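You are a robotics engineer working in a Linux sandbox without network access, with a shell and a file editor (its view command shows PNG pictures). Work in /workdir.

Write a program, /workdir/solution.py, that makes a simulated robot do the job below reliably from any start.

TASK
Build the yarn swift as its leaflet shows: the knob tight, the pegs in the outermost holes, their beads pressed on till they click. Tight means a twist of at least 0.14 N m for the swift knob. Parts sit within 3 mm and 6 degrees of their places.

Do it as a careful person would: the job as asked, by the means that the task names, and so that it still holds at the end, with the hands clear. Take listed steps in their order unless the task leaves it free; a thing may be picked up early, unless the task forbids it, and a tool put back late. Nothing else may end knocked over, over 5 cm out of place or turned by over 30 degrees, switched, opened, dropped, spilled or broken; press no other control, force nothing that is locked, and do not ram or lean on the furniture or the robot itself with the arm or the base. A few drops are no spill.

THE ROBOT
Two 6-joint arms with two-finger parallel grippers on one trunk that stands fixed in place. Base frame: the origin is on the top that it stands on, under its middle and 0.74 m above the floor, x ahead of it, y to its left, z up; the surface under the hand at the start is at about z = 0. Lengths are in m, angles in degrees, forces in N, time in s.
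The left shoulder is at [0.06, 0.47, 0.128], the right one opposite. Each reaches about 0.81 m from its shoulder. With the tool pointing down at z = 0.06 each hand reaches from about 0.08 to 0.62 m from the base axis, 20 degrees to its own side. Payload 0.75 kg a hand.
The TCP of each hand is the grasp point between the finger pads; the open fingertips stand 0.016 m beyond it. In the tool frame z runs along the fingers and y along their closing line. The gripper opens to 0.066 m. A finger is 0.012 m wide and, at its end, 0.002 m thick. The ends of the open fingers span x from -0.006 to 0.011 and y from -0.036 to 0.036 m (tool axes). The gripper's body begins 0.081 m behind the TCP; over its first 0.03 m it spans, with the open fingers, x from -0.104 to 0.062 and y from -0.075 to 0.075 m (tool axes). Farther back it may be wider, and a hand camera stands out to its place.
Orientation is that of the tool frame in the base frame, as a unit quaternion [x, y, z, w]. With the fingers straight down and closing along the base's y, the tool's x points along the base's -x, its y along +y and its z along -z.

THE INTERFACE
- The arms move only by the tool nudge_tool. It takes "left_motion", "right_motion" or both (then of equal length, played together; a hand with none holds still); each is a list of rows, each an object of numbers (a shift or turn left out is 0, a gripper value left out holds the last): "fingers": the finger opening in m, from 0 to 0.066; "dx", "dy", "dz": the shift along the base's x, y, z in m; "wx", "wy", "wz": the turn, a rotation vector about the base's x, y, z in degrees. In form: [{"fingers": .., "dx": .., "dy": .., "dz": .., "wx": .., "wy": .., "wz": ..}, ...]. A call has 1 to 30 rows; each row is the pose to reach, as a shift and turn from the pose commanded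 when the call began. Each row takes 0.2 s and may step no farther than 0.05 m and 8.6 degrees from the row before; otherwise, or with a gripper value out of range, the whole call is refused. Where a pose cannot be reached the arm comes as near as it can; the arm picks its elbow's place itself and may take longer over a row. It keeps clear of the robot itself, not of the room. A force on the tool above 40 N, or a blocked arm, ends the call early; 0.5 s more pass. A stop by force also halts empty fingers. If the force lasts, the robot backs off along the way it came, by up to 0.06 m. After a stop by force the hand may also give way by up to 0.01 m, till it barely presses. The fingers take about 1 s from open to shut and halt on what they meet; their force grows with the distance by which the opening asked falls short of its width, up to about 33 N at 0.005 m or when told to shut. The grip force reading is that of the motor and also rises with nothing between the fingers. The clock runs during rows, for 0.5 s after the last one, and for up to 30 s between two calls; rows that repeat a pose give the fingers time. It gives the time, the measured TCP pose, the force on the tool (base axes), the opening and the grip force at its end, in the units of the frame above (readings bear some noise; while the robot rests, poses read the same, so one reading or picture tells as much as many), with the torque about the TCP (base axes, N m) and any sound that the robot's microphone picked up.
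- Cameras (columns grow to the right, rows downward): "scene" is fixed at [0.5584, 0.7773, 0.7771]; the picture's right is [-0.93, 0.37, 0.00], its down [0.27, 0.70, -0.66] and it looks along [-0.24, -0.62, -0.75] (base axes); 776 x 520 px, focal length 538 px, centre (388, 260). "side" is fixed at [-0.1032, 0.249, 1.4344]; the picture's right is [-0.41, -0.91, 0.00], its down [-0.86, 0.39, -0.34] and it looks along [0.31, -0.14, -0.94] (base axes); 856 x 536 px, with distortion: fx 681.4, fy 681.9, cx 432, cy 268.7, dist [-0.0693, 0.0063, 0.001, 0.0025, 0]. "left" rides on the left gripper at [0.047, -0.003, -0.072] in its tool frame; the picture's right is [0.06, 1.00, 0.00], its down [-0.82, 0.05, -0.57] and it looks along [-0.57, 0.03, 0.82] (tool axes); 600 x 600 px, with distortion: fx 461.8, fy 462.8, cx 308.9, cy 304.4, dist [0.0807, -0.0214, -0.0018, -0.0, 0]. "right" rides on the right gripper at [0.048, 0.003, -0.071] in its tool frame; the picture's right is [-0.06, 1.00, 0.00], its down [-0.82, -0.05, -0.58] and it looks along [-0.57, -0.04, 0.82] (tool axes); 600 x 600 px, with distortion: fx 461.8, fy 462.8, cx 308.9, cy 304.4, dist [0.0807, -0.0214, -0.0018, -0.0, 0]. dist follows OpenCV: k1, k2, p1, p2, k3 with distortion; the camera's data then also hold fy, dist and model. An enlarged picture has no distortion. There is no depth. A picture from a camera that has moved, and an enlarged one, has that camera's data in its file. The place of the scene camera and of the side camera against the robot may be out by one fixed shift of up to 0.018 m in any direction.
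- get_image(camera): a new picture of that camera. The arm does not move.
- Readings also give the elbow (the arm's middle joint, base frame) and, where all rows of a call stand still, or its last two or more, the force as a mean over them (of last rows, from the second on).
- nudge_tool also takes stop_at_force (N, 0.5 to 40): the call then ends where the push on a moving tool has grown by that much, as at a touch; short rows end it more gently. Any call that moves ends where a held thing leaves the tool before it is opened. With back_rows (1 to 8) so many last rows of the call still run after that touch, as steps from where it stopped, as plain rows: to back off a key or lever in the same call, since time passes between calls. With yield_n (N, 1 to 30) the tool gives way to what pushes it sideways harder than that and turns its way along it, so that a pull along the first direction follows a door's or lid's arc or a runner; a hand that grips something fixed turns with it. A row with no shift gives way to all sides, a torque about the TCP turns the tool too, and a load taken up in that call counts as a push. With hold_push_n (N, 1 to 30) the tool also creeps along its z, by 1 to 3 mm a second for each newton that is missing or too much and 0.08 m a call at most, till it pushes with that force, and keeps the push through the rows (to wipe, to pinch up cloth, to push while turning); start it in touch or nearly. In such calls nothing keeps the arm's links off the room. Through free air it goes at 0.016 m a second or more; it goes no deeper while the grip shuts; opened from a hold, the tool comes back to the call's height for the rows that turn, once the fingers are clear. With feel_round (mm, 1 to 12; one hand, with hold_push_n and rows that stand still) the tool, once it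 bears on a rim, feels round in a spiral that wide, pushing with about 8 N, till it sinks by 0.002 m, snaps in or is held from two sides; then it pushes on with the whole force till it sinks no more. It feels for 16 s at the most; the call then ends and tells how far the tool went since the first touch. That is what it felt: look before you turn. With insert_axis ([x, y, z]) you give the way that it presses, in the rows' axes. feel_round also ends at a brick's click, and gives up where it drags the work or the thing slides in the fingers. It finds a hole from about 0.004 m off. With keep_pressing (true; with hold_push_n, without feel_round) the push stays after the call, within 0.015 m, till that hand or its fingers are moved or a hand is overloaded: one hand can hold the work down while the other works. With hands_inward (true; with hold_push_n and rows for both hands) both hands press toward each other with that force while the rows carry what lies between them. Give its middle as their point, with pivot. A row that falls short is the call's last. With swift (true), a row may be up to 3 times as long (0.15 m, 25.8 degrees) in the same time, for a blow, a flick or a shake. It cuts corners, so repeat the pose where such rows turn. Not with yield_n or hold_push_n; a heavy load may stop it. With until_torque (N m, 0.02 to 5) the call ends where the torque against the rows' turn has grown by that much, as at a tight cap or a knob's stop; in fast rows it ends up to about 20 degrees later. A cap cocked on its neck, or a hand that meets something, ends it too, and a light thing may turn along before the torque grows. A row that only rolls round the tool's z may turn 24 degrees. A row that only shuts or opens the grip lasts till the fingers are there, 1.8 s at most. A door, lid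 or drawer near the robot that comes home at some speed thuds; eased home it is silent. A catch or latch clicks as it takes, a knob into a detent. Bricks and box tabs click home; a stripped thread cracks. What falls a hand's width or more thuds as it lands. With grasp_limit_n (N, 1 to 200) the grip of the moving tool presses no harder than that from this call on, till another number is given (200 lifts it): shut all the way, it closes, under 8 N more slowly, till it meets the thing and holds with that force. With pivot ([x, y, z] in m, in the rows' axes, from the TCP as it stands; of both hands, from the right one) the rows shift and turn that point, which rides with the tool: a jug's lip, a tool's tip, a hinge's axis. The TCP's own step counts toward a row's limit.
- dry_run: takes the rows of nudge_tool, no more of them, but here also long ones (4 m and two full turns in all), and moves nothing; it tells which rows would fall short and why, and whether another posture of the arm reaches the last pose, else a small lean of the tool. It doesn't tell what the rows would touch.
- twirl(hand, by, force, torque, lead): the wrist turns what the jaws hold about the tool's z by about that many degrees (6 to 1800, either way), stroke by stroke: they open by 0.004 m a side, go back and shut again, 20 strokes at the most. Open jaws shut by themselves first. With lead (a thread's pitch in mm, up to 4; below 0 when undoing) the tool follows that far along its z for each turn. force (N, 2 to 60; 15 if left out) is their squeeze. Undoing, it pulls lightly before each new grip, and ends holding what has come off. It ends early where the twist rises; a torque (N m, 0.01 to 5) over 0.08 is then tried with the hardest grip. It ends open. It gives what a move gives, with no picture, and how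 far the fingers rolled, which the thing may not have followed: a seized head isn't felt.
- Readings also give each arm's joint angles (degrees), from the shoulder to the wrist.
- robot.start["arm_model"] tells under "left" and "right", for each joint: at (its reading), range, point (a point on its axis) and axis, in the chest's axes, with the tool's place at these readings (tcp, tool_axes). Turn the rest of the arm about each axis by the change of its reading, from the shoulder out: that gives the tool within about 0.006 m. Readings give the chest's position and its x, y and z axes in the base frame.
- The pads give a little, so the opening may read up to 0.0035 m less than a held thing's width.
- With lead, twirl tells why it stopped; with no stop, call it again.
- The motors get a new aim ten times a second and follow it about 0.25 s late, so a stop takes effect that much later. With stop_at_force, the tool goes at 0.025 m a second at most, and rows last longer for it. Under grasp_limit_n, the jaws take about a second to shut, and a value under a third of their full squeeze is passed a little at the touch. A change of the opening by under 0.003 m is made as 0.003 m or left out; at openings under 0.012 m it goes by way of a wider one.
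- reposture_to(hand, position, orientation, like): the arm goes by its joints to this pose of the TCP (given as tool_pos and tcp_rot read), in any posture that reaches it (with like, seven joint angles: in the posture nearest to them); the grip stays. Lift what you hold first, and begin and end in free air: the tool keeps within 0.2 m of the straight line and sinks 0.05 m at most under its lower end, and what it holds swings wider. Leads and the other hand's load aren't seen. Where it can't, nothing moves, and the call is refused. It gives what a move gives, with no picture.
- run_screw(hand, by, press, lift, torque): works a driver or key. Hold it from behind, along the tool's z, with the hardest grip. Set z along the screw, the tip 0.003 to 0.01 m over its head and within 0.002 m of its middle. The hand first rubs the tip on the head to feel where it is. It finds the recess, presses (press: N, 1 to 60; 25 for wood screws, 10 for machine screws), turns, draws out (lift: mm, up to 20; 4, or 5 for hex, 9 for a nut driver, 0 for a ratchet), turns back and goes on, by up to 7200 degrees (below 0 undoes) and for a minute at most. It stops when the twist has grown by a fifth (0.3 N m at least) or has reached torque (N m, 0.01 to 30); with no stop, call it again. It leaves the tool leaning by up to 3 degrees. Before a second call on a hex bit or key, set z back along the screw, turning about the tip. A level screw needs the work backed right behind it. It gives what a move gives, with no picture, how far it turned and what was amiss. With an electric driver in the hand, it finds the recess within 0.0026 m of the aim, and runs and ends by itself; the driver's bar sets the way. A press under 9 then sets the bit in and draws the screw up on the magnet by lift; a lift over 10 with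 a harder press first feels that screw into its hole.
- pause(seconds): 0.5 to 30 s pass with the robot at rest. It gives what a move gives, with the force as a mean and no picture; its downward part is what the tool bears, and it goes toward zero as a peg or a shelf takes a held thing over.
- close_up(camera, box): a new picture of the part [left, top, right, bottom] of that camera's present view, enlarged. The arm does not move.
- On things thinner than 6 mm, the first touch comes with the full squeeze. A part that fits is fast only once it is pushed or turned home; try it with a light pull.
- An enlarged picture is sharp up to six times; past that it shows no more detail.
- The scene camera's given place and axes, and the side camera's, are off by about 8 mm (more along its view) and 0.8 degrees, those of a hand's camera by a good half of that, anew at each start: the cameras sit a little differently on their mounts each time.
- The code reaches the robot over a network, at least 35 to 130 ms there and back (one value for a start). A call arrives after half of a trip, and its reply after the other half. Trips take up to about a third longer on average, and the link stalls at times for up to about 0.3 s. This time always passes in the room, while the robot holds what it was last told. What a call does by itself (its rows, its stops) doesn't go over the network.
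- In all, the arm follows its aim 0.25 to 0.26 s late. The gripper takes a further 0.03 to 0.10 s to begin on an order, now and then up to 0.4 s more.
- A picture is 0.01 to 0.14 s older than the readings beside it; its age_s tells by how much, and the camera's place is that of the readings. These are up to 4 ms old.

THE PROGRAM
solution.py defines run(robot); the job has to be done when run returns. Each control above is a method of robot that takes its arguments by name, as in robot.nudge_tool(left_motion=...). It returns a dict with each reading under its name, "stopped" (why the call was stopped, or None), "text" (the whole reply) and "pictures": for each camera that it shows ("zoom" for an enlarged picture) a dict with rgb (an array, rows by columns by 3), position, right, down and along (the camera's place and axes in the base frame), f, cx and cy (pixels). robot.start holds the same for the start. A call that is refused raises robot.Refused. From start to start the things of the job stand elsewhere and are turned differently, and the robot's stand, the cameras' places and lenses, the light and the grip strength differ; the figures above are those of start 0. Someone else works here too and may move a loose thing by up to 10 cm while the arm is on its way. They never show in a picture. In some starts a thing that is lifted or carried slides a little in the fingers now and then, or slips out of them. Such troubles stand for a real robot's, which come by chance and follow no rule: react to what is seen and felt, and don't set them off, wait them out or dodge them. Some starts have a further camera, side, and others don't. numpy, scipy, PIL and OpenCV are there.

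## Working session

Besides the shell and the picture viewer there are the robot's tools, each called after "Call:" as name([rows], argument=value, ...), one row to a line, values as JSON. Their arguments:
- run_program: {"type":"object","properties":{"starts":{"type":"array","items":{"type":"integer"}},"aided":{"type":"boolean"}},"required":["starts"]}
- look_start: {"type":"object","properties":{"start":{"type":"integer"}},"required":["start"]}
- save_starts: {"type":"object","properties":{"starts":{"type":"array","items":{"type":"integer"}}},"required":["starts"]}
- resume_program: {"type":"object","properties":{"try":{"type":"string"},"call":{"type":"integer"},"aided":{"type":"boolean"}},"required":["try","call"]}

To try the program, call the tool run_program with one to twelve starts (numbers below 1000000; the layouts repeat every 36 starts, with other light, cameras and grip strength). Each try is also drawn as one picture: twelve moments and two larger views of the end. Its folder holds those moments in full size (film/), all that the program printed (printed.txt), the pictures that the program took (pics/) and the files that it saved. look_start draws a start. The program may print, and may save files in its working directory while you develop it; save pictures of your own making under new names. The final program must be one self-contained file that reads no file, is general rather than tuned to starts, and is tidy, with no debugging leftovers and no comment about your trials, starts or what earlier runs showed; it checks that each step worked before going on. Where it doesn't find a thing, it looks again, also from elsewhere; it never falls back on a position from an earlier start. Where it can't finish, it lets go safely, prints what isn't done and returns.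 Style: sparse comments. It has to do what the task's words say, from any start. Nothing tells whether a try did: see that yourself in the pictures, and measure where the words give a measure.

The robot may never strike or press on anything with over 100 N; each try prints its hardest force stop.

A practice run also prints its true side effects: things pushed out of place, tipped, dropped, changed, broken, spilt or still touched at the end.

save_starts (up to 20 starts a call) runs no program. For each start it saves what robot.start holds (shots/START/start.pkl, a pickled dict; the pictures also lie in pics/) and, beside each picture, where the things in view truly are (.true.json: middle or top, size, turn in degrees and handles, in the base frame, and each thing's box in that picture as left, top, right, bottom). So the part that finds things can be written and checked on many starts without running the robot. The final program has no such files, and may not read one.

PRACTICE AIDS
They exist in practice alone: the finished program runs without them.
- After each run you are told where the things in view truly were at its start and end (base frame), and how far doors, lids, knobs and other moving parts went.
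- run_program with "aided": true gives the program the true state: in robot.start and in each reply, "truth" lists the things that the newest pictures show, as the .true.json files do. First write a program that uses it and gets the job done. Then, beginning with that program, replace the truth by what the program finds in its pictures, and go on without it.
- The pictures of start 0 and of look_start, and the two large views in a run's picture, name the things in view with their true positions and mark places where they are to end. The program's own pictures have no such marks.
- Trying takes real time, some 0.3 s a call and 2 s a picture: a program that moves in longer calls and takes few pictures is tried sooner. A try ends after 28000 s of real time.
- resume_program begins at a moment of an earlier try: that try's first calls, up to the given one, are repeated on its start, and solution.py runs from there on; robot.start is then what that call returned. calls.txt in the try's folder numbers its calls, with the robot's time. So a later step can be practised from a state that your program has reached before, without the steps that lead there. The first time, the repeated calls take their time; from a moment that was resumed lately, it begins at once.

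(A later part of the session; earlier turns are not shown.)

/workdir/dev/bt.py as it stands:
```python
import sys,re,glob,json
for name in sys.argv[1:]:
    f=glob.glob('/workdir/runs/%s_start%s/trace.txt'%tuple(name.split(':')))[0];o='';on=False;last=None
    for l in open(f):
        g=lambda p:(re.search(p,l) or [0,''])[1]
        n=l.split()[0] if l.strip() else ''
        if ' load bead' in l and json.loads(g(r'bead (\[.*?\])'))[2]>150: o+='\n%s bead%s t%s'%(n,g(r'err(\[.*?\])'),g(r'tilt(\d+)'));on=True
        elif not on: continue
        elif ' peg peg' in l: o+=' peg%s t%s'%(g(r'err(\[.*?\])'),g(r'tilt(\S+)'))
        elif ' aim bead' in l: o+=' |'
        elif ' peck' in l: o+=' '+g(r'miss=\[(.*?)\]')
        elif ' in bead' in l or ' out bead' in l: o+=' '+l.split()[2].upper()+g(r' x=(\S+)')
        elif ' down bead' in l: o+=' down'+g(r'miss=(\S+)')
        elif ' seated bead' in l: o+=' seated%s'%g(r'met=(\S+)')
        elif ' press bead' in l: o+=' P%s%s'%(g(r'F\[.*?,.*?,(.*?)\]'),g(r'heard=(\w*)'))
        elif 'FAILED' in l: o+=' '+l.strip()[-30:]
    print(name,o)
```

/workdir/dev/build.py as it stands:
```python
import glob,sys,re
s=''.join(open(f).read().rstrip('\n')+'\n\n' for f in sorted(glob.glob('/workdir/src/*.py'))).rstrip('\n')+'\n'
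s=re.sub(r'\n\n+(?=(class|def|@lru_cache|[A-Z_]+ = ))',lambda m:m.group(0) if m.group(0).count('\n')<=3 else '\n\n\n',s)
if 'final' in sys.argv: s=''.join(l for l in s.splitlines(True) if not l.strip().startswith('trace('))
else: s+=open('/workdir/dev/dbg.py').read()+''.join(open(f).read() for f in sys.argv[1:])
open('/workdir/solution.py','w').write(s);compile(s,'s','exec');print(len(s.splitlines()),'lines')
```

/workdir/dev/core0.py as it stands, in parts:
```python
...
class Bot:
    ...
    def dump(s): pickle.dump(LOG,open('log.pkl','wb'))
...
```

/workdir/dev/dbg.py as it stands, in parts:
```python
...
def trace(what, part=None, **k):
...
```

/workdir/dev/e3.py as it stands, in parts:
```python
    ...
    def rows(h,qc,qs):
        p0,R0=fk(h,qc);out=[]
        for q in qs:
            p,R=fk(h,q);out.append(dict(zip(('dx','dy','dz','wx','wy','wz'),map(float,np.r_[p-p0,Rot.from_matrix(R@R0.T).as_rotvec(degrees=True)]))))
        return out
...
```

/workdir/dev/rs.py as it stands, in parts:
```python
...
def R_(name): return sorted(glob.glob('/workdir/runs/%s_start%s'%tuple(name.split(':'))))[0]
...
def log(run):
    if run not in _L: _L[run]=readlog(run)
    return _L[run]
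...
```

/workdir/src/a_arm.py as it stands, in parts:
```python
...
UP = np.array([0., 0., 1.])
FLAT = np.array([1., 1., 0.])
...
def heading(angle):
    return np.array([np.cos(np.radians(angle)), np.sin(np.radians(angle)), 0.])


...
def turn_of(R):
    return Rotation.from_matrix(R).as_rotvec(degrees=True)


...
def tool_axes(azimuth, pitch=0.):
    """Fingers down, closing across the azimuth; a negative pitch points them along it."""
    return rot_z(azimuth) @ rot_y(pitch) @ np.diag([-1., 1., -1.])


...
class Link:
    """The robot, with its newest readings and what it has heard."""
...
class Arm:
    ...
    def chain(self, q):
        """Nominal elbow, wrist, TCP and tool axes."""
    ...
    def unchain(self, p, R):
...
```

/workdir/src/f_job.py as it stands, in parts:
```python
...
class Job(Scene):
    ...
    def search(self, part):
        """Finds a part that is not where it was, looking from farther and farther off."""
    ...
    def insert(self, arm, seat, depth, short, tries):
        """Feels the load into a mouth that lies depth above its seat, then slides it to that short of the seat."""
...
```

```bash
cd /workdir/runs; echo "== 0"; grep -n "knob" 035_start0/trace.txt | cut -c1-170 | head -12; echo "== 13"; sed -n '/^10[0-9] /,/^19[0-9] /p' 035_start13/trace.txt | cut -c1-190 | head -30; echo "== 17"; sed -n '/^13[0-9] /,/^17[0-9] /p' 035_start17/trace.txt | cut -c1-190 | head -14;  echo "== 18"; sed -n '/^17[0-9] /,/^20[0-9] /p' 035_start18/trace.txt | cut -c1-250 | head -14
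```

```text
== 0
89:196 285s confirm knob [158.5,-369.0,0.0] err[3.5,0.0,0.0] tilt0/0.0 score=0.39
90:201 291s over knob [158.5,-369.0,0.0] r g55.5 F[-5.7,-1.9,-0.6] cost1.9 pitch0 miss=[-2.6,-3.2,14.3]
91:202 292s FAILED the knob was not gripped
93:214 311s confirm knob [150.1,-362.2,0.0] err[3.1,-0.2,0.0] tilt0/0.0 score=0.45
94:216 313s confirm knob [150.0,-362.0,0.0] err[3.0,-0.0,0.0] tilt0/0.0 score=0.49
95:221 319s over knob [150.0,-362.0,0.0] r g55.0 F[-3.2,-4.1,-1.7] cost1.2 pitch0 miss=[-2.9,-4.1,13.7]
96:222 320s FAILED the knob was not gripped
98:234 338s confirm knob [143.6,-356.0,0.0] err[3.6,-0.0,0.0] tilt0/0.0 score=0.47
99:236 340s confirm knob [143.4,-356.0,0.0] err[3.4,0.0,0.0] tilt0/0.0 score=0.45
100:241 346s over knob [143.4,-356.0,0.0] r g55.3 F[-1.9,-5.4,-1.0] cost1.0 pitch0 miss=[-1.9,-3.1,14.2]
101:242 347s FAILED the knob was not gripped
103:254 366s confirm knob [139.6,-351.9,0.0] err[3.6,0.1,0.0] tilt0/0.0 score=0.44
== 13
105 157s confirm foot [274.0,0.7,0.0] err[6.0,3.7,0.0] tilt0/0.0 score=0.80
105 157s site foot [274.0,0.7,0.0] site=[274.0,0.7,0.0]
108 166s confirm column [92.9,-238.3,0.0] err[14.9,55.7,0.0] tilt0/0.0 score=0.00
110 168s found column [81.3,-289.7,0.0] err[3.3,4.3,0.0] tilt0/0.0 score=0.73
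112 171s confirm column [81.7,-289.1,0.0] err[3.7,4.9,0.0] tilt0/0.0 score=0.51
114 174s over column [81.7,-289.1,0.0] r g61.6 F[0.4,-6.7,7.8] cost0.7 pitch0 miss=[-0.2,-0.8,-0.6]
116 175s load column [81.0,-289.3,0.9] err[3.9,4.7,0.9] tilt0/0.2 r g37.2 F[0.3,-4.2,3.8] off[1.5,-0.0,16.1] met=0.81
119 181s load column [272.9,-0.3,139.5] err[6.1,2.9,-0.5] tilt0/0.4 r g37.2 F[-5.6,-13.4,-3.5] off[2.3,0.3,16.3] met=0.81
119 181s track foot [274.1,-0.2,0.0] err[6.1,2.8,0.0] tilt0/0.0 met=0.77
121 184s aim column [272.9,-0.3,139.5] r g37.2 F[-1.9,-6.2,-1.9] miss=[0.4,-0.4,2.6] X=[274.1,-0.2,117.7]
122 185s in column [272.9,-0.3,139.5] r g37.2 F[-2.1,-7.6,-0.1] miss=[-0.0,-0.1,-4.3] x=[-4.9,-8.7]
123 187s lower column [272.9,-0.3,139.5] r g37.2 F[6.5,16.3,0.8] miss=[-0.7,-0.7,58.6]
124 188s lower column [272.9,-0.3,139.5] r g37.2 F[-0.8,1.1,3.2] miss=[0.2,-0.2,22.2]
125 190s lower column [272.9,-0.3,139.5] r g37.2 F[0.1,1.2,2.5] miss=[-0.0,-0.9,-3.9]
126 190s load column [274.1,-0.9,31.0] err[6.1,2.1,-1.0] tilt0/0.1 r g37.2 F[0.1,1.2,2.5] off[2.2,0.3,16.3] met=0.76
126 190s track foot [274.3,-0.5,0.0] err[6.3,2.5,0.0] tilt0/0.0 met=0.44
126 190s track foot [276.2,2.9,0.0] err[8.2,5.9,0.0] tilt0/0.0 met=0.23
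126 190s FAILED the swift is not where it was
134 203s track foot [274.1,-0.0,0.0] err[6.1,3.0,0.0] tilt0/0.0 met=0.82
138 210s load column [279.1,-400.0,29.2] err[4.1,2.2,1.2] tilt0/0.4 r g37.2 F[1.3,-0.6,3.1] off[3.0,0.8,16.2] met=0.82
143 215s confirm column [283.3,-403.9,0.0] err[6.3,2.1,0.0] tilt0/0.0 score=0.19
145 217s found column [280.6,-404.5,0.0] err[3.6,1.5,0.0] tilt0/0.0 score=0.77
147 220s confirm column [282.0,-404.3,0.0] err[5.0,1.7,0.0] tilt0/0.0 score=0.50
149 223s over column [282.0,-404.3,0.0] r g62.0 F[-2.2,-1.0,5.1] cost0.7 pitch0 miss=[-0.2,0.1,0.2]
151 224s load column [281.4,-401.0,1.3] err[5.4,2.1,1.3] tilt0/0.2 r g38.0 F[-3.9,0.2,4.7] off[1.3,0.8,16.3] met=0.86
153 ['run', 'follow', 'drive', 'travel']  stopped in row 6 (right hand): the held thing left the tool; the commanded pose is now the measured 
153 228s FAILED the right arm was stopped: stopped in row 6 (right hand): the held thing left the tool; the commanded pose is now the measured one
162 238s track foot [274.0,0.8,0.0] err[6.0,3.8,0.0] tilt0/0.0 met=0.86
164 241s confirm column [307.7,-349.2,130.7] err[-134.3,53.7,136.7] tilt90/0.2 score=0.01
192 277s FAILED the column was not found
== 17
133 202s aim column [214.2,16.7,134.7] r g37.1 F[-2.6,-5.8,-4.3] miss=[0.2,-0.2,1.8] X=[213.4,16.7,117.7]
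136 207s in column [214.2,16.7,134.7] r g37.1 F[3.3,7.2,3.8] miss=[-0.6,-0.0,-7.4] x=[-9.3,-2.5]
137 208s lower column [214.2,16.7,134.7] r g37.1 F[7.0,17.2,1.7] miss=[-0.6,-0.7,54.3]
138 210s lower column [214.2,16.7,134.7] r g37.1 F[-1.6,-1.1,2.6] miss=[-0.1,-0.7,19.0]
139 211s lower column [214.2,16.7,134.7] r g37.1 F[-0.7,0.2,2.9] miss=[-0.1,-0.8,-3.3]
140 211s load column [213.3,16.0,32.0] err[-0.9,-0.0,-0.0] tilt0/0.4 r g37.1 F[-0.7,0.2,2.9] off[0.8,-0.2,20.0] met=0.79
140 211s track foot [213.2,15.9,0.0] err[-0.8,-0.1,0.0] tilt0/0.0 met=0.48
140 211s track foot [215.1,15.6,0.0] err[1.1,-0.4,0.0] tilt0/0.0 met=0.29
140 211s FAILED the swift is not where it was
148 224s track foot [213.1,17.2,0.0] err[-0.9,1.2,0.0] tilt0/0.0 met=0.92
152 231s load column [278.9,-400.6,29.5] err[-4.1,-1.6,1.5] tilt0/0.1 r g37.1 F[1.5,-0.5,2.8] off[0.7,-0.3,20.0] met=0.82
157 236s confirm column [278.2,-400.2,0.0] err[-4.8,-1.2,0.0] tilt0/0.0 score=0.37
159 238s confirm column [278.7,-399.8,0.0] err[-4.3,-0.8,0.0] tilt0/0.0 score=0.52
162 242s over column [278.7,-399.8,0.0] r g62.6 F[-1.3,-0.4,2.1] cost0.5 pitch0 miss=[-0.8,-0.4,0.3]
== 18
170 260s load ring [240.7,-3.6,72.3] err[-2.3,3.4,-0.2] tilt0/0.1 l g38.9 F[2.4,-2.9,8.4] off[1.7,0.6,17.2] met=0.70
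170 260s track foot [240.2,-3.8,0.0] err[-1.8,3.2,0.0] tilt0/0.0 met=0.71
170 260s down ring [240.7,-3.6,72.3] miss=[0.4,0.3,0.3]
174 264s track foot [240.3,-3.8,0.0] err[-1.7,3.2,0.0] tilt0/0.0 met=0.75
174 264s seated ring [240.5,-3.7,73.0] err[-2.5,3.3,0.5] tilt0/0.0 met=0.76 d=[0.2,0.1,1.0]
176 268s confirm teal arm [244.2,210.9,0.0] err[-2.8,2.9,0.0] tilt0/0.0 score=0.97
178 271s over teal arm [244.2,210.9,0.0] l g49.7 F[-3.3,2.9,3.3] cost0.7 pitch0 miss=[-0.4,0.7,-0.2]
180 272s load teal arm [243.7,211.4,0.1] err[-3.4,3.4,0.1] tilt0/0.2 l g27.8 F[-2.7,4.8,1.3] off[2.7,-0.2,17.2] met=0.95
182 ['run', 'follow', 'drive', 'travel']  stopped in row 3 (left hand): the held thing left the tool; the commanded pose is now the measured o
182 276s FAILED the left arm was stopped: stopped in row 3 (left hand): the held thing left the tool; the commanded pose is now the measured one
193 289s track foot [240.1,-3.5,0.0] err[-1.9,3.5,0.0] tilt0/0.0 met=0.77
196 295s confirm teal arm [244.1,216.0,105.2] err[-2.9,9.0,105.2] tilt0/0.2 score=0.02
198 298s found teal arm [244.4,209.7,0.0] err[-2.6,2.7,0.0] tilt0/0.0 score=0.95
200 302s confirm teal arm [244.2,209.7,0.0] err[-2.8,2.7,0.0] tilt0/0.0 score=0.98
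```

```bash
cd /workdir/runs; echo "== 5"; sed -n '/^20[0-9] /,/^27[0-9] /p' 035_start5/trace.txt | cut -c1-200 | head -36; python3 ../dev/bt.py 035:5 | cut -c1-330 | head -12; cd ../dev; OMP_NUM_THREADS=1 python3 rs.py s600 035:0 196 216 035:13 126 035:17 140
```

```text
== 5
202 293s lower orange arm [277.6,0.2,138.9] l g27.8 F[-0.3,0.8,7.4] miss=[-0.8,0.5,-1.3]
203 293s load orange arm [278.0,-0.0,90.4] err[3.0,3.0,0.4] tilt1/0.4 l g27.8 F[-0.3,0.8,7.4] off[2.2,-0.0,22.6] met=0.90
203 293s track foot [278.5,-0.2,0.0] err[3.5,2.8,0.0] tilt0/0.0 yaw14.5 tilt0.1 (14,0) met=0.94
203 293s down orange arm [278.0,-0.0,90.4] miss=[0.3,0.4,-1.1]
207 297s track foot [278.3,0.0,0.0] err[3.3,3.0,0.0] tilt0/0.0 yaw14.4 tilt0.6 (14,0) met=0.81
207 297s seated orange arm [278.3,0.3,80.8] err[3.4,2.4,-0.2] tilt0/0.6 met=0.98 d=[-0.2,0.6,0.5]
210 304s confirm collar [346.2,-220.7,0.0] err[4.2,1.3,-0.5] tilt0/0.0 score=0.82
212 307s over collar [346.2,-220.7,0.0] r g46.2 F[-4.9,-3.7,1.3] cost1.8 pitch0 miss=[-0.5,-0.1,0.2]
214 308s load collar [348.4,-219.6,-2.5] err[6.4,0.4,-3.0] tilt0/0.0 r g22.7 F[-1.2,-0.4,4.3] off[-0.4,0.1,20.0] met=0.66
216 ['run', 'follow', 'drive', 'travel']  stopped in row 5 (right hand): the held thing left the tool; the commanded pose is now the measured 
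216 312s FAILED the right arm was stopped: stopped in row 5 (right hand): the held thing left the tool; the commanded pose is now the measured one
227 325s track foot [278.7,-0.3,0.0] err[3.7,2.7,0.0] tilt0/0.0 yaw14.4 tilt0.4 (14,0) met=0.84
230 331s confirm collar [350.1,-220.3,139.0] err[11.1,-36.3,138.5] tilt0/0.5 score=0.00
232 333s found collar [343.2,-181.7,0.0] err[4.2,2.3,-0.5] tilt0/0.0 score=0.81
234 339s confirm collar [342.6,-182.7,0.0] err[3.6,1.3,-0.5] tilt0/0.0 score=0.83
239 345s over collar [342.6,-182.7,0.0] r g46.0 F[-3.6,-2.6,5.4] cost8.9 pitch40 miss=[0.9,-0.6,0.6]
241 346s load collar [345.2,-184.2,0.6] err[4.2,0.8,0.1] tilt0/0.0 r g22.7 F[-2.2,-3.1,3.5] off[6.9,0.6,18.4] met=0.89
244 352s load collar [277.2,-1.3,137.3] err[3.2,1.7,0.8] tilt1/0.3 r g22.7 F[1.6,0.6,3.6] off[7.4,0.7,18.5] met=0.86
244 352s track foot [278.6,-0.4,0.0] err[3.6,2.6,0.0] tilt0/0.0 yaw14.5 tilt0.5 (14,0) met=0.71
246 355s aim collar [277.2,-1.3,137.3] r g22.7 F[-2.1,-3.1,-1.2] miss=[-0.5,-0.3,2.6] X=[278.6,-0.4,117.7]
247 356s in collar [277.2,-1.3,137.3] r g22.7 F[-2.9,-6.3,-2.2] miss=[-0.3,-0.1,-2.9] x=[-3.9,-6.7]
248 358s lower collar [277.2,-1.3,137.3] r g22.7 F[-0.3,0.6,4.8] miss=[-0.1,-0.7,0.9]
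249 358s load collar [278.3,-1.3,98.3] err[3.4,1.9,0.8] tilt3/2.2 r g22.7 F[-0.3,0.6,4.8] off[7.3,0.8,18.1] met=0.69
249 358s track foot [278.4,-0.8,0.0] err[3.4,2.2,0.0] tilt0/0.0 yaw13.4 tilt1.5 (14,0) met=0.63
249 358s down collar [278.3,-1.3,98.3] miss=[0.0,-0.4,1.3]
253 361s track foot [278.5,-0.8,0.0] err[3.5,2.2,0.0] tilt0/0.0 yaw14.6 tilt0.8 (14,0) met=0.73
253 361s seated collar [278.2,-1.3,97.7] err[3.2,1.7,0.2] tilt0/0.0 met=0.73 d=[-0.3,-0.6,0.7]
255 364s confirm knob [180.1,-260.8,0.0] err[4.1,0.2,0.0] tilt0/0.0 score=0.46
257 367s over knob [180.1,-260.8,0.0] r g54.8 F[-2.2,-3.3,1.2] cost0.5 pitch0 miss=[-0.3,-0.1,-0.2]
259 368s load knob [178.6,-260.9,1.8] err[3.6,0.1,1.8] tilt0/0.0 r g32.8 F[-2.8,-3.3,0.1] off[0.6,1.0,16.7] met=0.44
263 378s load knob [274.7,-0.4,134.3] err[3.7,1.7,1.3] tilt0/0.4 r g32.8 F[-0.1,-1.1,-0.2] off[-0.2,-0.5,17.0] met=0.46
263 378s track foot [277.7,-1.3,0.0] err[2.7,1.7,0.0] tilt0/0.0 yaw14.4 tilt0.3 (14,0) met=0.88
268 383s aim knob [274.7,-0.4,134.3] r g32.8 F[4.4,9.7,-0.3] miss=[0.6,0.3,1.4] X=[277.7,-1.3,117.7]
270 386s in knob [274.7,-0.4,134.3] r g32.8 F[-4.8,-9.9,-3.7] miss=[1.1,-0.1,-2.5] x=[8.6,5.2]
035:5 
529 bead[1.8,3.0,0.7] t1 peg[2.8,2.0,-0.8] t2/1.7 | 0.5,-0.4,1.1 0.2,-0.1,-0.2 -0.3,0.2,-2.0 -0.3,0.5,-6.1 IN[-5.7,8.2]
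539 bead[1.3,4.4,1.4] t25 down[1.3,0.8,3.8] seated0.60 P6.5 P13.8 P19.9 P23.6 P27.7 P32.8 P35.9 seated0.60  FAILED the bead did not click P5.7 P11.9 P19.0 P22.0 P27.7 P29.9 P1.9 seated0.10 s FAILED the bead has come off
632 bead[4.5,1.0,0.3] t2 peg[4.3,2.4,-0.3] t2/2.0 | -0.2,-0.9,0.9 0.7,1.0,-2.4 0.3,0.2,-6.2 IN[-5.7,-8.2]
638 bead[3.8,1.4,-0.2] t2 down[0.3,0.0,1.6] seated0.94 P9.2 P15.1snap seated0.88
679 bead[3.6,0.9,0.4] t3 peg[4.7,2.3,-0.5] t2/2.0 | -0.4,-0.5,0.1 0.2,-0.3,-2.4 -0.8,-1.0,-6.1 IN[-5.7,-8.2]
684 bead[4.4,0.7,0.3] t1 down[-1.2,0.6,2.3] seated0.98 P5.2 P10.0 P17.3snap seated0.98
730 bead[3.7,1.2,0.4] t2 peg[4.2,2.3,-0.5] t2/2.0 | 0.3,0.4,0.4 0.0,-0.3,-2.6 -0.6,-1.0,-6.1 IN[-5.8,-8.2]
737 bead[3.6,1.4,0.1] t0 down[1.5,-0.7,2.2] seated1.00 P5.2 P11.1 P18.9snap seated0.98
765 bead[3.1,3.9,0.7] t0
783 bead[1.6,3.4,1.1] t10 peg[4.4,8.5,-2.3] t7/3.1 | 0.5,0.4,3.5 -0.0,0.3,2.9 OUT[-5.8,8.2] | -0.4,0.1,3.1 -0.2,0.1,2.2 -0.1,-0.0,1.8 OUT[-5.8,8.1] | 0.7,0.4,3.4 0.6,0.5,2.0 0.6,0.4,1.7 OUT[-5.9,8.1]
808 bead[1.9,3.9,0.7] t9 peg[4.6,7.6,-3.4] t5/3.9 | 0.6,0.4,4.8 0.7,0.5,4.3 OUT[-5.9,8.1] | 0.7,0.2,3.3 0.9,0.1,3.1 0.7,0.1,3.0 OUT[-5.9,8.1] | 0.2,0.5,3.8 0.5,0.5,3.3 OUT[-6.0,8.0]
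```

View /workdir/view/m.png

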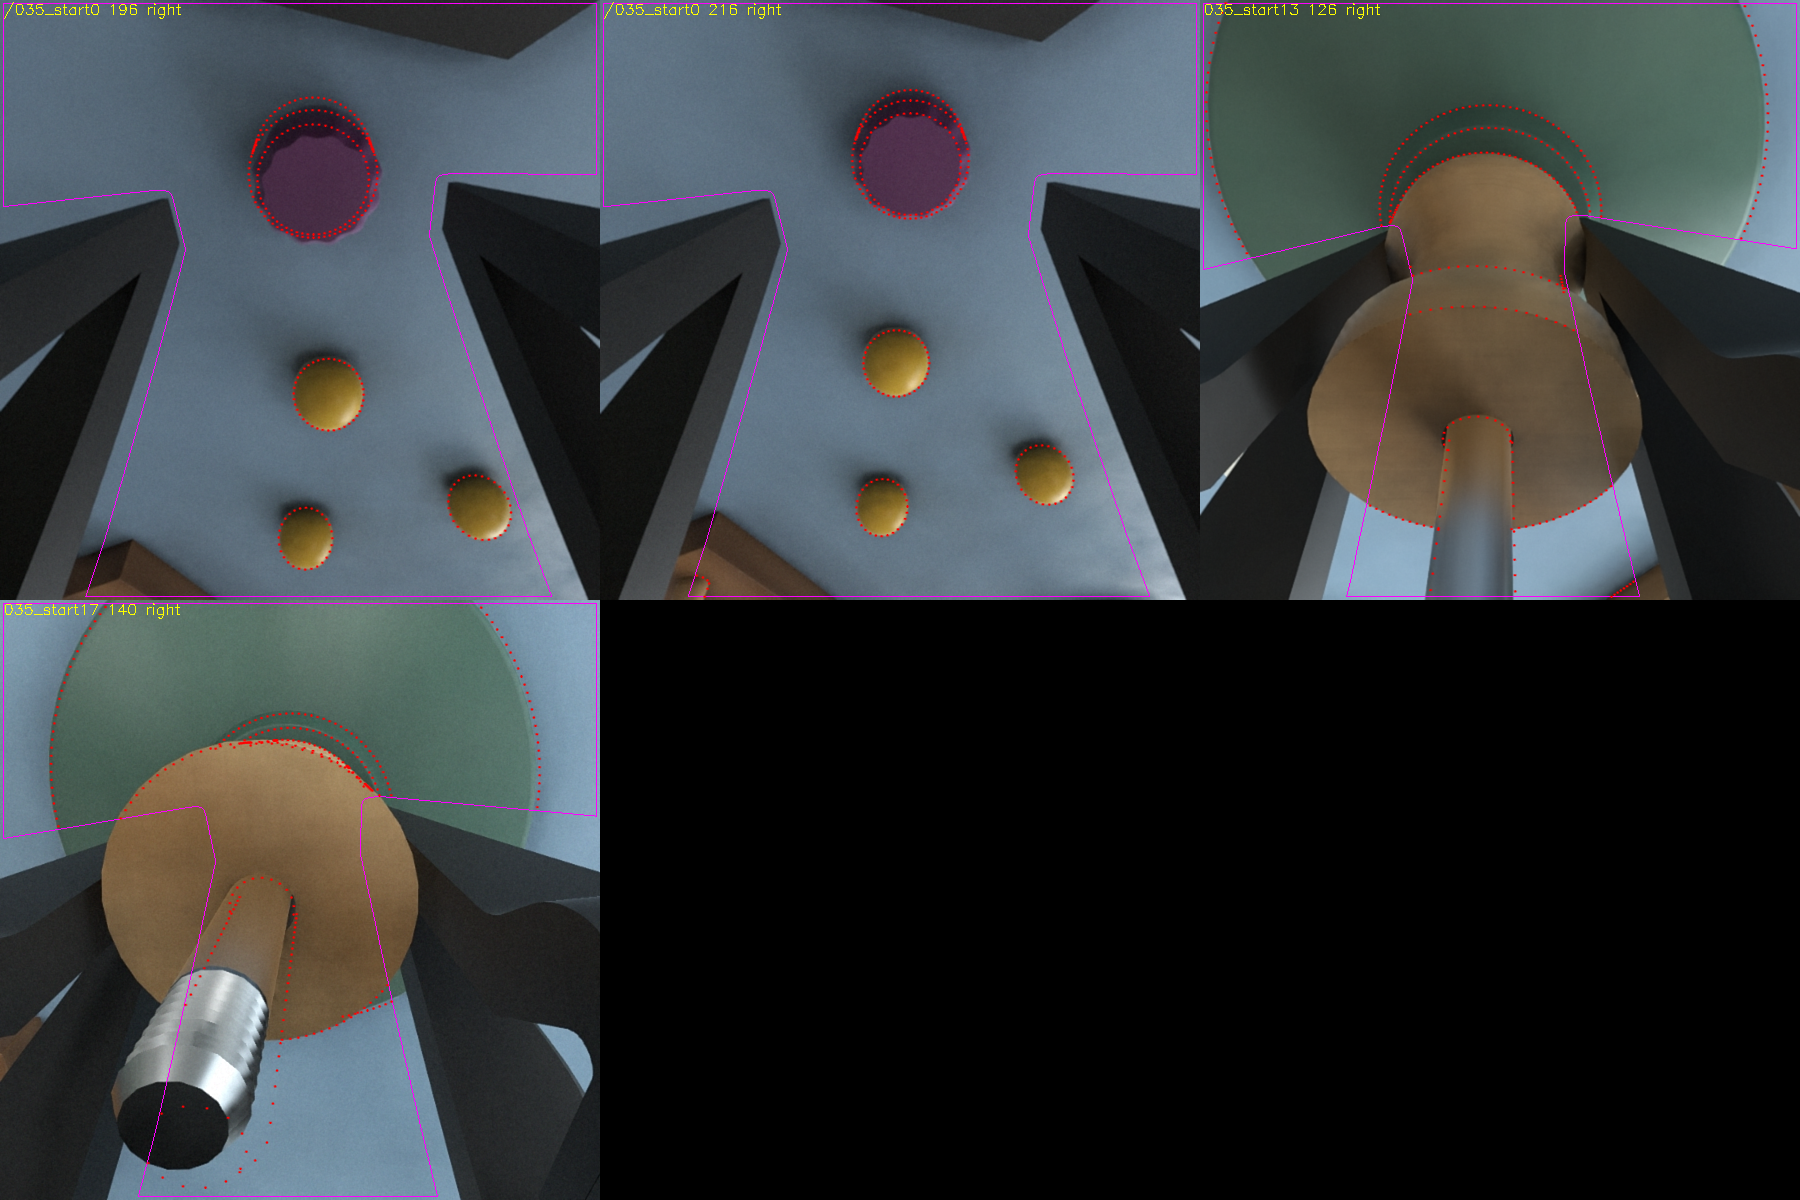

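```bash
cd /workdir/dev; cat > /tmp/q.py <<'E'
import sys; sys.path.insert(0,'/workdir/dev')
from rs import *
L=log(R_('035:0'))
for n in range(195,203):
    name,kw,d,_=L[n]
    print(n,name,d.get('right_tool_pos'),d.get('right_joint angles'),d.get('right_wrist_force'),{k:v for k,v in d.items() if k not in('pictures','state','truth','stack') and not k.startswith(('left','right','chest'))})
E
python3 /tmp/q.py; grep -n "^ *19[5-9]\|^ *20[0-2]" ../runs/035_start0/calls.txt | cut -c1-400; sed -n '/^529 /,/^63[0-9] /p' ../runs/035_start5/trace.txt | cut -c1-200 | head -60
```

```text
195 nudge_tool [0.1576, -0.375, 0.0633] [45.3, -34.8, 0.0, 153.8, -0.8, 62.1, -12.3] [2.3, -1.1, 4.2] {'stopped': None, 'clock': 285.3, 'n': 195}
196 get_image None None None {'stopped': None, 'taken': '', 'n': 196, 'file': '/workdir/runs/035_start0/pics/227_right.png'}
197 nudge_tool [0.1552, -0.3727, 0.0373] [46.5, -30.4, 0.0, 157.2, -0.8, 54.3, -11.1] [1.2, -0.8, 4.3] {'stopped': None, 'clock': 287.0, 'n': 197}
198 nudge_tool [0.1546, -0.3741, 0.0331] [46.4, -26.8, 0.0, 156.2, -0.9, 54.9, -11.5] [-5.3, -1.6, -1.2] {'stopped': None, 'clock': 288.0, 'n': 198}
199 nudge_tool [0.1563, -0.3728, 0.0336] [46.4, -25.2, 0.0, 155.1, -1.0, 55.7, -11.5] [-3.8, -2.2, -1.7] {'stopped': None, 'clock': 289.0, 'n': 199}
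200 nudge_tool [0.1561, -0.3724, 0.0334] [46.5, -23.2, 0.0, 154.0, -0.9, 57.0, -11.8] [-5.5, -1.4, -1.6] {'stopped': None, 'clock': 290.0, 'n': 200}
201 nudge_tool [0.1568, -0.3723, 0.0335] [46.4, -21.8, 0.0, 153.1, -1.0, 57.9, -11.8] [-5.7, -1.9, -0.6] {'stopped': None, 'clock': 291.0, 'n': 201}
202 nudge_tool [0.1603, -0.3701, 0.037] [46.3, -21.6, 0.0, 152.1, -1.2, 58.5, -11.8] [1.8, 2.6, 5.6] {'stopped': None, 'clock': 292.2, 'n': 202}
195:195 285.3 s nudge_tool
196:196 285.4 s get_image
197:197 287.0 s nudge_tool
198:198 288.0 s nudge_tool
199:199 289.0 s nudge_tool
200:200 290.0 s nudge_tool
201:201 291.0 s nudge_tool
202:202 292.2 s nudge_tool
529 775s load bead [277.6,145.7,199.7] err[1.8,3.0,0.7] tilt1/1.6 l g25.0 F[-5.5,8.1,-5.2] off[2.2,-0.2,18.7] met=0.84
529 775s track foot [279.9,-3.5,0.0] err[3.9,1.5,0.0] tilt0/0.0 yaw89.9 tilt1.7 (89,2) met=0.90
529 775s peg peg [280.9,146.7,81.7] err[2.8,2.0,-0.8] tilt2/1.7 met=0.76
534 781s aim bead [277.6,145.7,199.7] l g25.0 F[-2.6,2.0,-1.2] miss=[-0.4,1.1,4.9] X=[280.8,149.3,170.7]
535 782s peck miss=[0.5,-0.4,1.1]
536 783s peck miss=[0.2,-0.1,-0.2]
537 784s peck miss=[-0.3,0.2,-2.0]
538 785s peck miss=[-0.3,0.5,-6.1]
538 785s in bead [277.6,145.7,199.7] l g24.5 F[-5.1,5.9,1.5] miss=[-0.3,0.5,-6.1] x=[-5.7,8.2]
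539 785s load bead [280.0,150.4,166.4] err[1.3,4.4,1.4] tilt25/1.4 l g24.5 F[-5.1,5.9,1.5] off[3.1,-0.2,16.8] met=0.62
539 785s down bead [280.0,150.4,166.4] miss=[1.3,0.8,3.8]
543 788s track foot [279.8,-3.2,0.0] err[3.8,1.8,0.0] tilt0/0.0 yaw90.1 tilt2.3 (89,2) met=0.87
543 788s seated bead [281.6,147.0,163.0] err[2.5,3.5,-3.1] tilt21/2.3 met=0.60 d=[1.3,-3.7,2.1]
546 792s press bead [282.1,146.3,160.9] l g7.0 F[-3.8,5.4,6.5] miss=[0.7,-0.4,1.4] heard= Fh=[-3.4, -7.4, 7.7]
547 793s press bead [282.1,146.3,160.9] l g7.0 F[-3.7,7.3,13.8] miss=[1.5,-1.1,-1.4] heard= Fh=[-4.2, -4.9, 11.4]
548 794s press bead [282.1,146.3,160.9] l g7.0 F[-5.2,8.1,19.9] miss=[2.5,-2.4,-4.0] heard= Fh=[-2.7, -6.0, 11.7]
549 796s press bead [282.1,146.3,160.9] l g7.0 F[-6.5,9.9,23.6] miss=[3.2,-3.7,-5.7] heard= Fh=[-4.1, -7.8, 12.3]
550 797s press bead [282.1,146.3,160.9] l g7.0 F[-7.4,11.8,27.7] miss=[4.6,-4.4,-7.4] heard= Fh=[-4.3, -6.9, 13.3]
551 798s press bead [282.1,146.3,160.9] l g7.0 F[-5.9,9.7,32.8] miss=[4.6,-5.3,-8.6] heard= Fh=[-1.4, -3.1, 15.5]
552 799s press bead [282.1,146.3,160.9] l g7.3 F[-8.9,12.7,35.9] miss=[4.8,-5.4,-10.5] heard= Fh=[-1.0, -4.3, 14.8]
556 803s track foot [280.2,-3.1,0.0] err[3.2,1.9,0.0] tilt0/0.0 yaw90.2 tilt1.3 (90,1) met=0.87
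556 803s seated bead [282.7,143.6,164.8] err[2.6,2.9,-3.2] tilt28/1.3 met=0.60 d=[3.1,-5.8,1.1]
556 803s FAILED the bead did not click
566 815s track foot [280.1,-3.0,0.0] err[3.1,2.0,0.0] tilt0/0.0 yaw90.0 tilt0.3 (90,0) met=0.98
568 817s track foot [280.5,-3.5,0.0] err[3.5,1.5,0.0] tilt0/0.0 yaw90.0 tilt0.4 (90,0) met=0.93
570 819s track foot [279.8,-3.8,0.0] err[2.8,1.2,0.0] tilt0/0.0 yaw90.1 tilt0.1 (90,0) met=0.90
579 829s lifted r g27.5 F[1.5,2.0,0.8] short=[0.0,0.0,1.8] tipped=0.01
580 829s track foot [279.6,-3.9,0.0] err[2.6,1.1,0.0] tilt0/0.0 yaw89.2 tilt1.4 (89,2) met=0.90
582 832s track foot [280.2,-3.0,0.0] err[3.2,2.0,0.0] tilt0/0.0 yaw89.4 tilt1.2 (89,2) met=0.91
585 836s press bead [284.6,142.9,163.6] l g7.3 F[-4.7,7.9,5.7] miss=[0.1,0.4,0.1] heard= Fh=[-3.9, -3.9, 8.9]
586 837s press bead [284.6,142.9,163.6] l g7.3 F[-4.9,6.2,11.9] miss=[1.0,-1.7,-3.7] heard= Fh=[-2.0, -5.2, 10.5]
587 838s press bead [284.6,142.9,163.6] l g7.5 F[-3.5,7.0,19.0] miss=[1.1,-4.1,-6.4] heard= Fh=[-2.7, -4.5, 11.0]
588 840s press bead [284.6,142.9,163.6] l g7.5 F[-5.9,8.6,22.0] miss=[2.1,-4.8,-8.7] heard= Fh=[-3.1, -4.8, 11.5]
589 841s press bead [284.6,142.9,163.6] l g7.5 F[-7.2,10.5,27.7] miss=[3.8,-6.0,-10.8] heard= Fh=[-1.5, -2.5, 13.8]
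590 842s press bead [284.6,142.9,163.6] l g7.5 F[-7.5,8.8,29.9] miss=[4.5,-6.7,-12.6] heard= Fh=[-2.9, -3.5, 13.5]
591 843s press bead [284.6,142.9,163.6] l g7.3 F[-0.5,1.4,1.9] miss=[0.9,-1.1,-52.7] heard= Fh=[-0.7, -1.0, 4.2]
595 848s track foot [280.4,-3.0,0.0] err[3.4,2.0,0.0] tilt0/0.0 yaw89.7 tilt0.3 (89,0) met=0.96
595 848s seated bead [281.4,147.4,166.3] err[-153.7,14.5,166.3] tilt103/0.3 met=0.10 d=[-0.1,0.1,0.1]
595 848s FAILED the bead has come off
605 860s track foot [280.2,-3.3,0.0] err[3.2,1.7,0.0] tilt0/0.0 yaw89.4 tilt0.4 (89,0) met=0.92
607 864s confirm bead [320.7,-320.0,0.0] err[4.7,1.0,0.0] tilt0/0.0 score=0.77
612 870s over bead [320.7,-320.0,0.0] r g47.5 F[1.1,0.6,-0.1] cost0.2 pitch0 miss=[0.3,0.3,0.1]
614 871s load bead [320.0,-319.3,0.7] err[4.0,1.7,0.7] tilt0/0.0 r g25.0 F[-2.4,0.4,-1.0] off[2.8,0.8,18.4] met=0.82
618 878s track foot [280.1,-3.0,0.0] err[3.1,2.0,0.0] tilt0/0.0 yaw89.6 tilt0.3 (89,0) met=0.96
620 881s track foot [280.0,-2.7,0.0] err[3.0,2.3,0.0] tilt0/0.0 yaw89.6 tilt1.0 (89,0) met=0.92
629 890s lifted l g27.5 F[1.6,-2.8,0.8] short=[0.0,0.0,1.4] tipped=-0.01
630 890s track foot [280.1,-3.0,0.0] err[3.1,2.0,0.0] tilt0/0.0 yaw90.1 tilt1.9 (90,2) met=0.76
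```

```bash
cd /workdir; cat > dev/bt2.py <<'E'
import sys,re,glob,json
for f in sorted(sum([glob.glob('/workdir/runs/%s_start*/trace.txt'%a) for a in sys.argv[1:]],[])):
    o=''
    for l in open(f):
        g=lambda p:(re.search(p,l) or [0,''])[1]
        if ' load bead' in l: off=g(r'off(\[.*?\])');met=g(r'met=(\S+)');t=g(r'tilt(\d+)')
        elif ' peg peg' in l: o+='\n%s:%s t%s'%(f.split('/')[3][9:],l.split()[0],t);off0,met0=json.loads(off),met
        elif ' aim bead' in l: o+=' | %.1f'%json.loads(g(r'miss=(\[.*?\])'))[2]
        elif ' peck' in l: o+=' %.1f'%json.loads(g(r'miss=(\[.*?\])'))[2]
        elif ' out bead' in l: o+=' OUT'
        elif ' down bead' in l: o+=' IN t%s down %.1f slid %.1f %.1f met %s>%s'%(t,json.loads(g(r'miss=(\S+)'))[2],json.loads(off)[0]-off0[0],json.loads(off)[2]-off0[2],met0,met)
        elif ' press bead' in l and 'snap' in l: o+=' snap%s'%g(r'F\[.*?,.*?,(.*?)\]')
    print(*o.split('\n')[1:8],sep='\n') if o else 0
E
python3 dev/bt2.py 035 | cut -c1-200
```

```text
12:450 t2 | 5.0 2.3 0.8 -0.1 -0.8 OUT | 5.0 0.1 -3.2 -6.2 IN t1 down 1.7 slid 0.3 0.1 met 0.77>0.77 snap10.3
12:508 t1 | 4.9 1.5 -1.5 -4.3 -6.5 IN t1 down 1.6 slid -0.3 0.0 met 0.90>0.97 snap12.9
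12:559 t2 | 4.9 1.7 -1.4 -4.8 IN t2 down 3.2 slid 0.9 0.0 met 0.76>0.79 snap19.2
12:607 t2 | 4.7 2.0 -0.5 -3.7 -6.0 IN t1 down 1.8 slid 0.1 0.1 met 0.87>0.85 snap13.5
14:461 t2 | 3.3 -1.2 -4.9 IN t1 down 3.7 slid 0.3 -0.7 met 0.89>0.79 snap13.7
14:507 t3 | 4.7 2.8 2.4 1.5 OUT | 4.3 0.2 -3.4 -4.7 IN t1 down 3.6 slid 0.0 -0.2 met 0.85>0.86 snap19.1
14:559 t2 | 4.5 1.3 -2.6 -5.2 IN t0 down 2.8 slid 0.7 0.1 met 0.84>0.84 snap17.0
14:611 t2 | 4.1 0.6 -3.4 -5.9 IN t0 down 2.0 slid 0.3 0.2 met 0.81>0.87 snap11.5
16:479 t3 | 5.0 1.9 -2.3 -5.3 IN t1 down 2.5 slid 0.5 0.4 met 0.90>0.90 snap12.5
16:529 t3 | 4.5 0.7 -2.3 -5.2 IN t1 down 2.8 slid 0.0 0.0 met 0.85>0.89 snap32.6
16:583 t2 | 5.2 0.8 -2.4 -5.2 IN t1 down 2.9 slid -0.2 -0.1 met 0.87>0.87 snap21.3
16:633 t2 | 5.4 0.5 -3.3 -5.3 IN t1 down 2.5 slid 0.1 0.2 met 0.85>0.85 snap15.6
17:544 t2 | 2.1 -1.0 -4.2 -6.2 IN t1 down 1.7 slid -0.1 0.1 met 0.85>0.92 snap18.2
17:594 t3 | 4.7 0.6 -2.4 -5.6 IN t1 down 2.3 slid 0.2 0.0 met 0.88>0.90 snap24.1
17:642 t2 | 5.4 2.9 0.6 -1.6 -3.4 -5.2 IN t1 down 2.9 slid 1.1 -0.1 met 0.84>0.82 snap18.2
17:698 t2 | 5.7 3.2 1.5 -2.3 -5.4 IN t1 down 2.9 slid 0.6 -0.4 met 0.81>0.81 snap19.9
18:511 t2 | 3.3 -0.3 -3.8 -6.1 IN t2 down 1.4 slid -1.0 0.6 met 0.60>0.79 snap19.5
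18:560 t3 | 3.9 1.0 -2.5 -6.1 IN t1 down 2.5 slid 0.2 -0.6 met 0.87>0.85 snap12.0
18:607 t4 | 4.8 1.8 0.2 -0.2 -0.6 OUT | 4.8 0.9 -0.5 -0.9 -1.1 OUT | 3.1 0.1 -0.8 -1.6 OUT
18:626 t5 | 4.8 1.7 1.1 0.8 OUT | 4.6 1.9 -2.0 -4.5 -5.3 IN t4 down 2.8 slid 0.3 0.0 met 0.80>0.80 snap12.8
18:678 t2 | 4.5 0.7 -2.8 -5.6 IN t1 down 2.8 slid 0.1 -0.4 met 0.77>0.83 snap13.2
4:477 t2 | 5.7 3.5 -0.1 -3.8 -6.4 IN t2 down 1.2 slid 0.6 0.5 met 0.81>0.83 snap16.6
4:528 t3 | 5.3 0.8 -2.7 -5.9 IN t1 down 2.2 slid 0.7 -0.1 met 0.85>0.92 snap18.0
4:580 t2 | 4.7 1.9 1.1 0.3 OUT | 5.0 1.7 -1.7 -5.1 IN t1 down 2.8 slid 0.4 0.2 met 0.81>0.88 snap11.0
4:634 t2 | 2.8 -0.7 -3.9 -5.6 IN t1 down 2.8 slid 0.3 -0.4 met 0.81>0.85 snap11.2
5:529 t1 | 4.9 1.1 -0.2 -2.0 -6.1 IN t25 down 3.8 slid 0.9 -1.9 met 0.84>0.62
5:632 t2 | 5.0 0.9 -2.4 -6.2 IN t2 down 1.6 slid -0.1 0.2 met 0.82>0.81 snap15.1
5:679 t3 | 5.2 0.1 -2.4 -6.1 IN t1 down 2.3 slid -0.1 -0.4 met 0.87>0.79 snap17.3
5:730 t2 | 2.4 0.4 -2.6 -6.1 IN t0 down 2.2 slid 0.4 -0.2 met 0.79>0.78 snap18.9
5:783 t10 | 4.6 3.5 2.9 OUT | 4.4 3.1 2.2 1.8 OUT | 3.4 3.4 2.0 1.7 OUT
5:808 t9 | 5.5 4.8 4.3 OUT | 4.5 3.3 3.1 3.0 OUT | 4.1 3.8 3.3 OUT
5:826 t12 | 5.7 4.5 3.6 OUT | 3.3 3.0 2.8 OUT | 4.2 3.5 2.8 OUT
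6:500 t3 | 4.2 1.6 -1.9 -5.0 IN t1 down 3.0 slid 0.1 0.0 met 0.77>0.74 snap17.5
6:547 t1 | 5.5 2.0 -1.2 -4.2 -6.7 IN t3 down 1.3 slid 0.0 0.1 met 0.90>0.89 snap16.3
6:600 t2 | 5.0 0.4 -4.6 IN t2 down 3.7 slid 0.3 -0.2 met 0.85>0.80 snap12.9
6:654 t2 | 5.1 1.7 -0.6 -4.6 IN t2 down 3.4 slid 0.4 0.0 met 0.90>0.87 snap15.9
8:476 t2 | 4.6 1.0 -1.9 -5.2 IN t1 down 2.5 slid 0.3 0.2 met 0.81>0.81 snap18.0
8:527 t2 | 4.9 2.9 -0.9 -3.3 -5.1 IN t2 down 2.9 slid 0.2 0.0 met 0.89>0.89 snap16.9
8:576 t2 | 4.8 1.7 -1.3 -3.9 -5.7 IN t1 down 2.1 slid 0.3 0.2 met 0.70>0.76 snap16.9
8:625 t2 | 4.0 -0.2 -3.7 -5.6 IN t1 down 2.6 slid 0.2 -0.2 met 0.73>0.71 snap17.0
9:501 t2 | 3.8 0.7 -3.9 -6.2 IN t1 down 1.6 slid 0.1 0.2 met 0.75>0.79 snap16.6
9:553 t2 | 4.8 2.3 -0.8 -4.6 IN t1 down 3.4 slid 0.2 0.0 met 0.87>0.81 snap18.2
9:600 t3 | 5.4 0.2 -2.8 -5.3 IN t1 down 2.7 slid -0.2 0.0 met 0.67>0.80 snap13.5
9:651 t3 | 5.3 1.8 -2.1 -4.7 IN t2 down 2.8 slid 0.1 0.5 met 0.73>0.78 snap19.7
```

```bash
cd /workdir; cat > dev/x2.py <<'E'

def run(robot):
    link=Link(robot);arm=Arm(link,'right');out=[]
    p0,R0=arm.chain(arm.command)[2:]
    for d in .10,.12,.14,.16,.18,.20:
        for roll in 0,45,90,135,165:
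            for pitch in 0,-20,15:
                az=46;R=tool_axes(az+roll,pitch);rows=[];qs=[]
                for z in .16,.12,.09,.07,.05,.04,.03,.02,.012:
                    p=arm.shoulder*FLAT+d*heading(az)+z*UP;qs.append(arm.unchain(p,R))
                    rows.append(dict(zip(('dx','dy','dz','wx','wy','wz'),np.r_[p-p0,turn_of(R@R0.T)].tolist())))
                try: r=robot.dry_run(right_motion=rows);t=r['text']
                except robot.Refused as e: t='REF '+str(e)
                out.append((d,roll,pitch,np.array(qs),t))
    pickle.dump(out,open('dry.pkl','wb'));print(out[30][-1][:900])
E
python3 dev/build.py dev/x2.py
```

```text
1970 lines
```

Call:
run_program(starts=[0], aided=true)

```text
start 0: the program ran to its end; ended at 9 s after 90 calls; force stops 0; side effects: none; picture: runs/036_start0/film.png
truly, at the start (base frame, m): swift foot middle [0.279, 0.108, 0.059], turned -100.0 degrees; turned column middle [0.441, 0.106, 0.025], turned 169.0 degrees; bearing ring middle [0.083, -0.176, 0.005], turned 120.0 degrees; brass collar middle [0.462, -0.024, 0.005], turned -145.0 degrees; teal swift arm middle [0.406, 0.277, 0.008], turned -6.0 degrees; orange swift arm middle [0.36, 0.425, 0.008], turned 157.0 degrees; swift peg middle [0.39, -0.084, 0.054], turned -95.0 degrees; swift peg middle [0.385, -0.133, 0.054], turned -95.0 degrees; swift peg middle [0.381, -0.183, 0.054], turned -95.0 degrees; swift peg middle [0.377, -0.233, 0.054], turned -95.0 degrees; swift knob middle [0.155, -0.369, 0.01], turned -49.0 degrees; peg bead middle [0.496, -0.256, 0.012], turned -15.0 degrees; peg bead middle [0.196, -0.298, 0.012], turned -23.0 degrees; peg bead middle [0.181, -0.071, 0.012], turned -147.0 degrees; peg bead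 middle [0.128, -0.08, 0.012], turned 24.0 degrees; peg holder middle [0.383, -0.158, 0.01], turned -95.0 degrees
truly, at the end (base frame, m): swift foot middle [0.279, 0.108, 0.059], turned -100.0 degrees; turned column middle [0.441, 0.106, 0.025], turned 169.0 degrees; bearing ring middle [0.083, -0.176, 0.005], turned 120.0 degrees; brass collar middle [0.462, -0.024, 0.005], turned -145.0 degrees; teal swift arm middle [0.406, 0.277, 0.008], turned -6.0 degrees; orange swift arm middle [0.36, 0.425, 0.008], turned 157.0 degrees; swift peg middle [0.39, -0.084, 0.054], turned -95.0 degrees; swift peg middle [0.385, -0.133, 0.054], turned -95.0 degrees; swift peg middle [0.381, -0.183, 0.054], turned -95.0 degrees; swift peg middle [0.377, -0.233, 0.054], turned -95.0 degrees; swift knob middle [0.155, -0.369, 0.01], turned -49.0 degrees; peg bead middle [0.496, -0.256, 0.012], turned -15.0 degrees; peg bead middle [0.196, -0.298, 0.012], turned -23.0 degrees; peg bead middle [0.181, -0.071, 0.012], turned -147.0 degrees; peg bead middle [0.128, -0.08, 0.012], turned 24.0 degrees; peg holder middle [0.383, -0.158, 0.01], turned -95.0 degrees
every row is in reach
```

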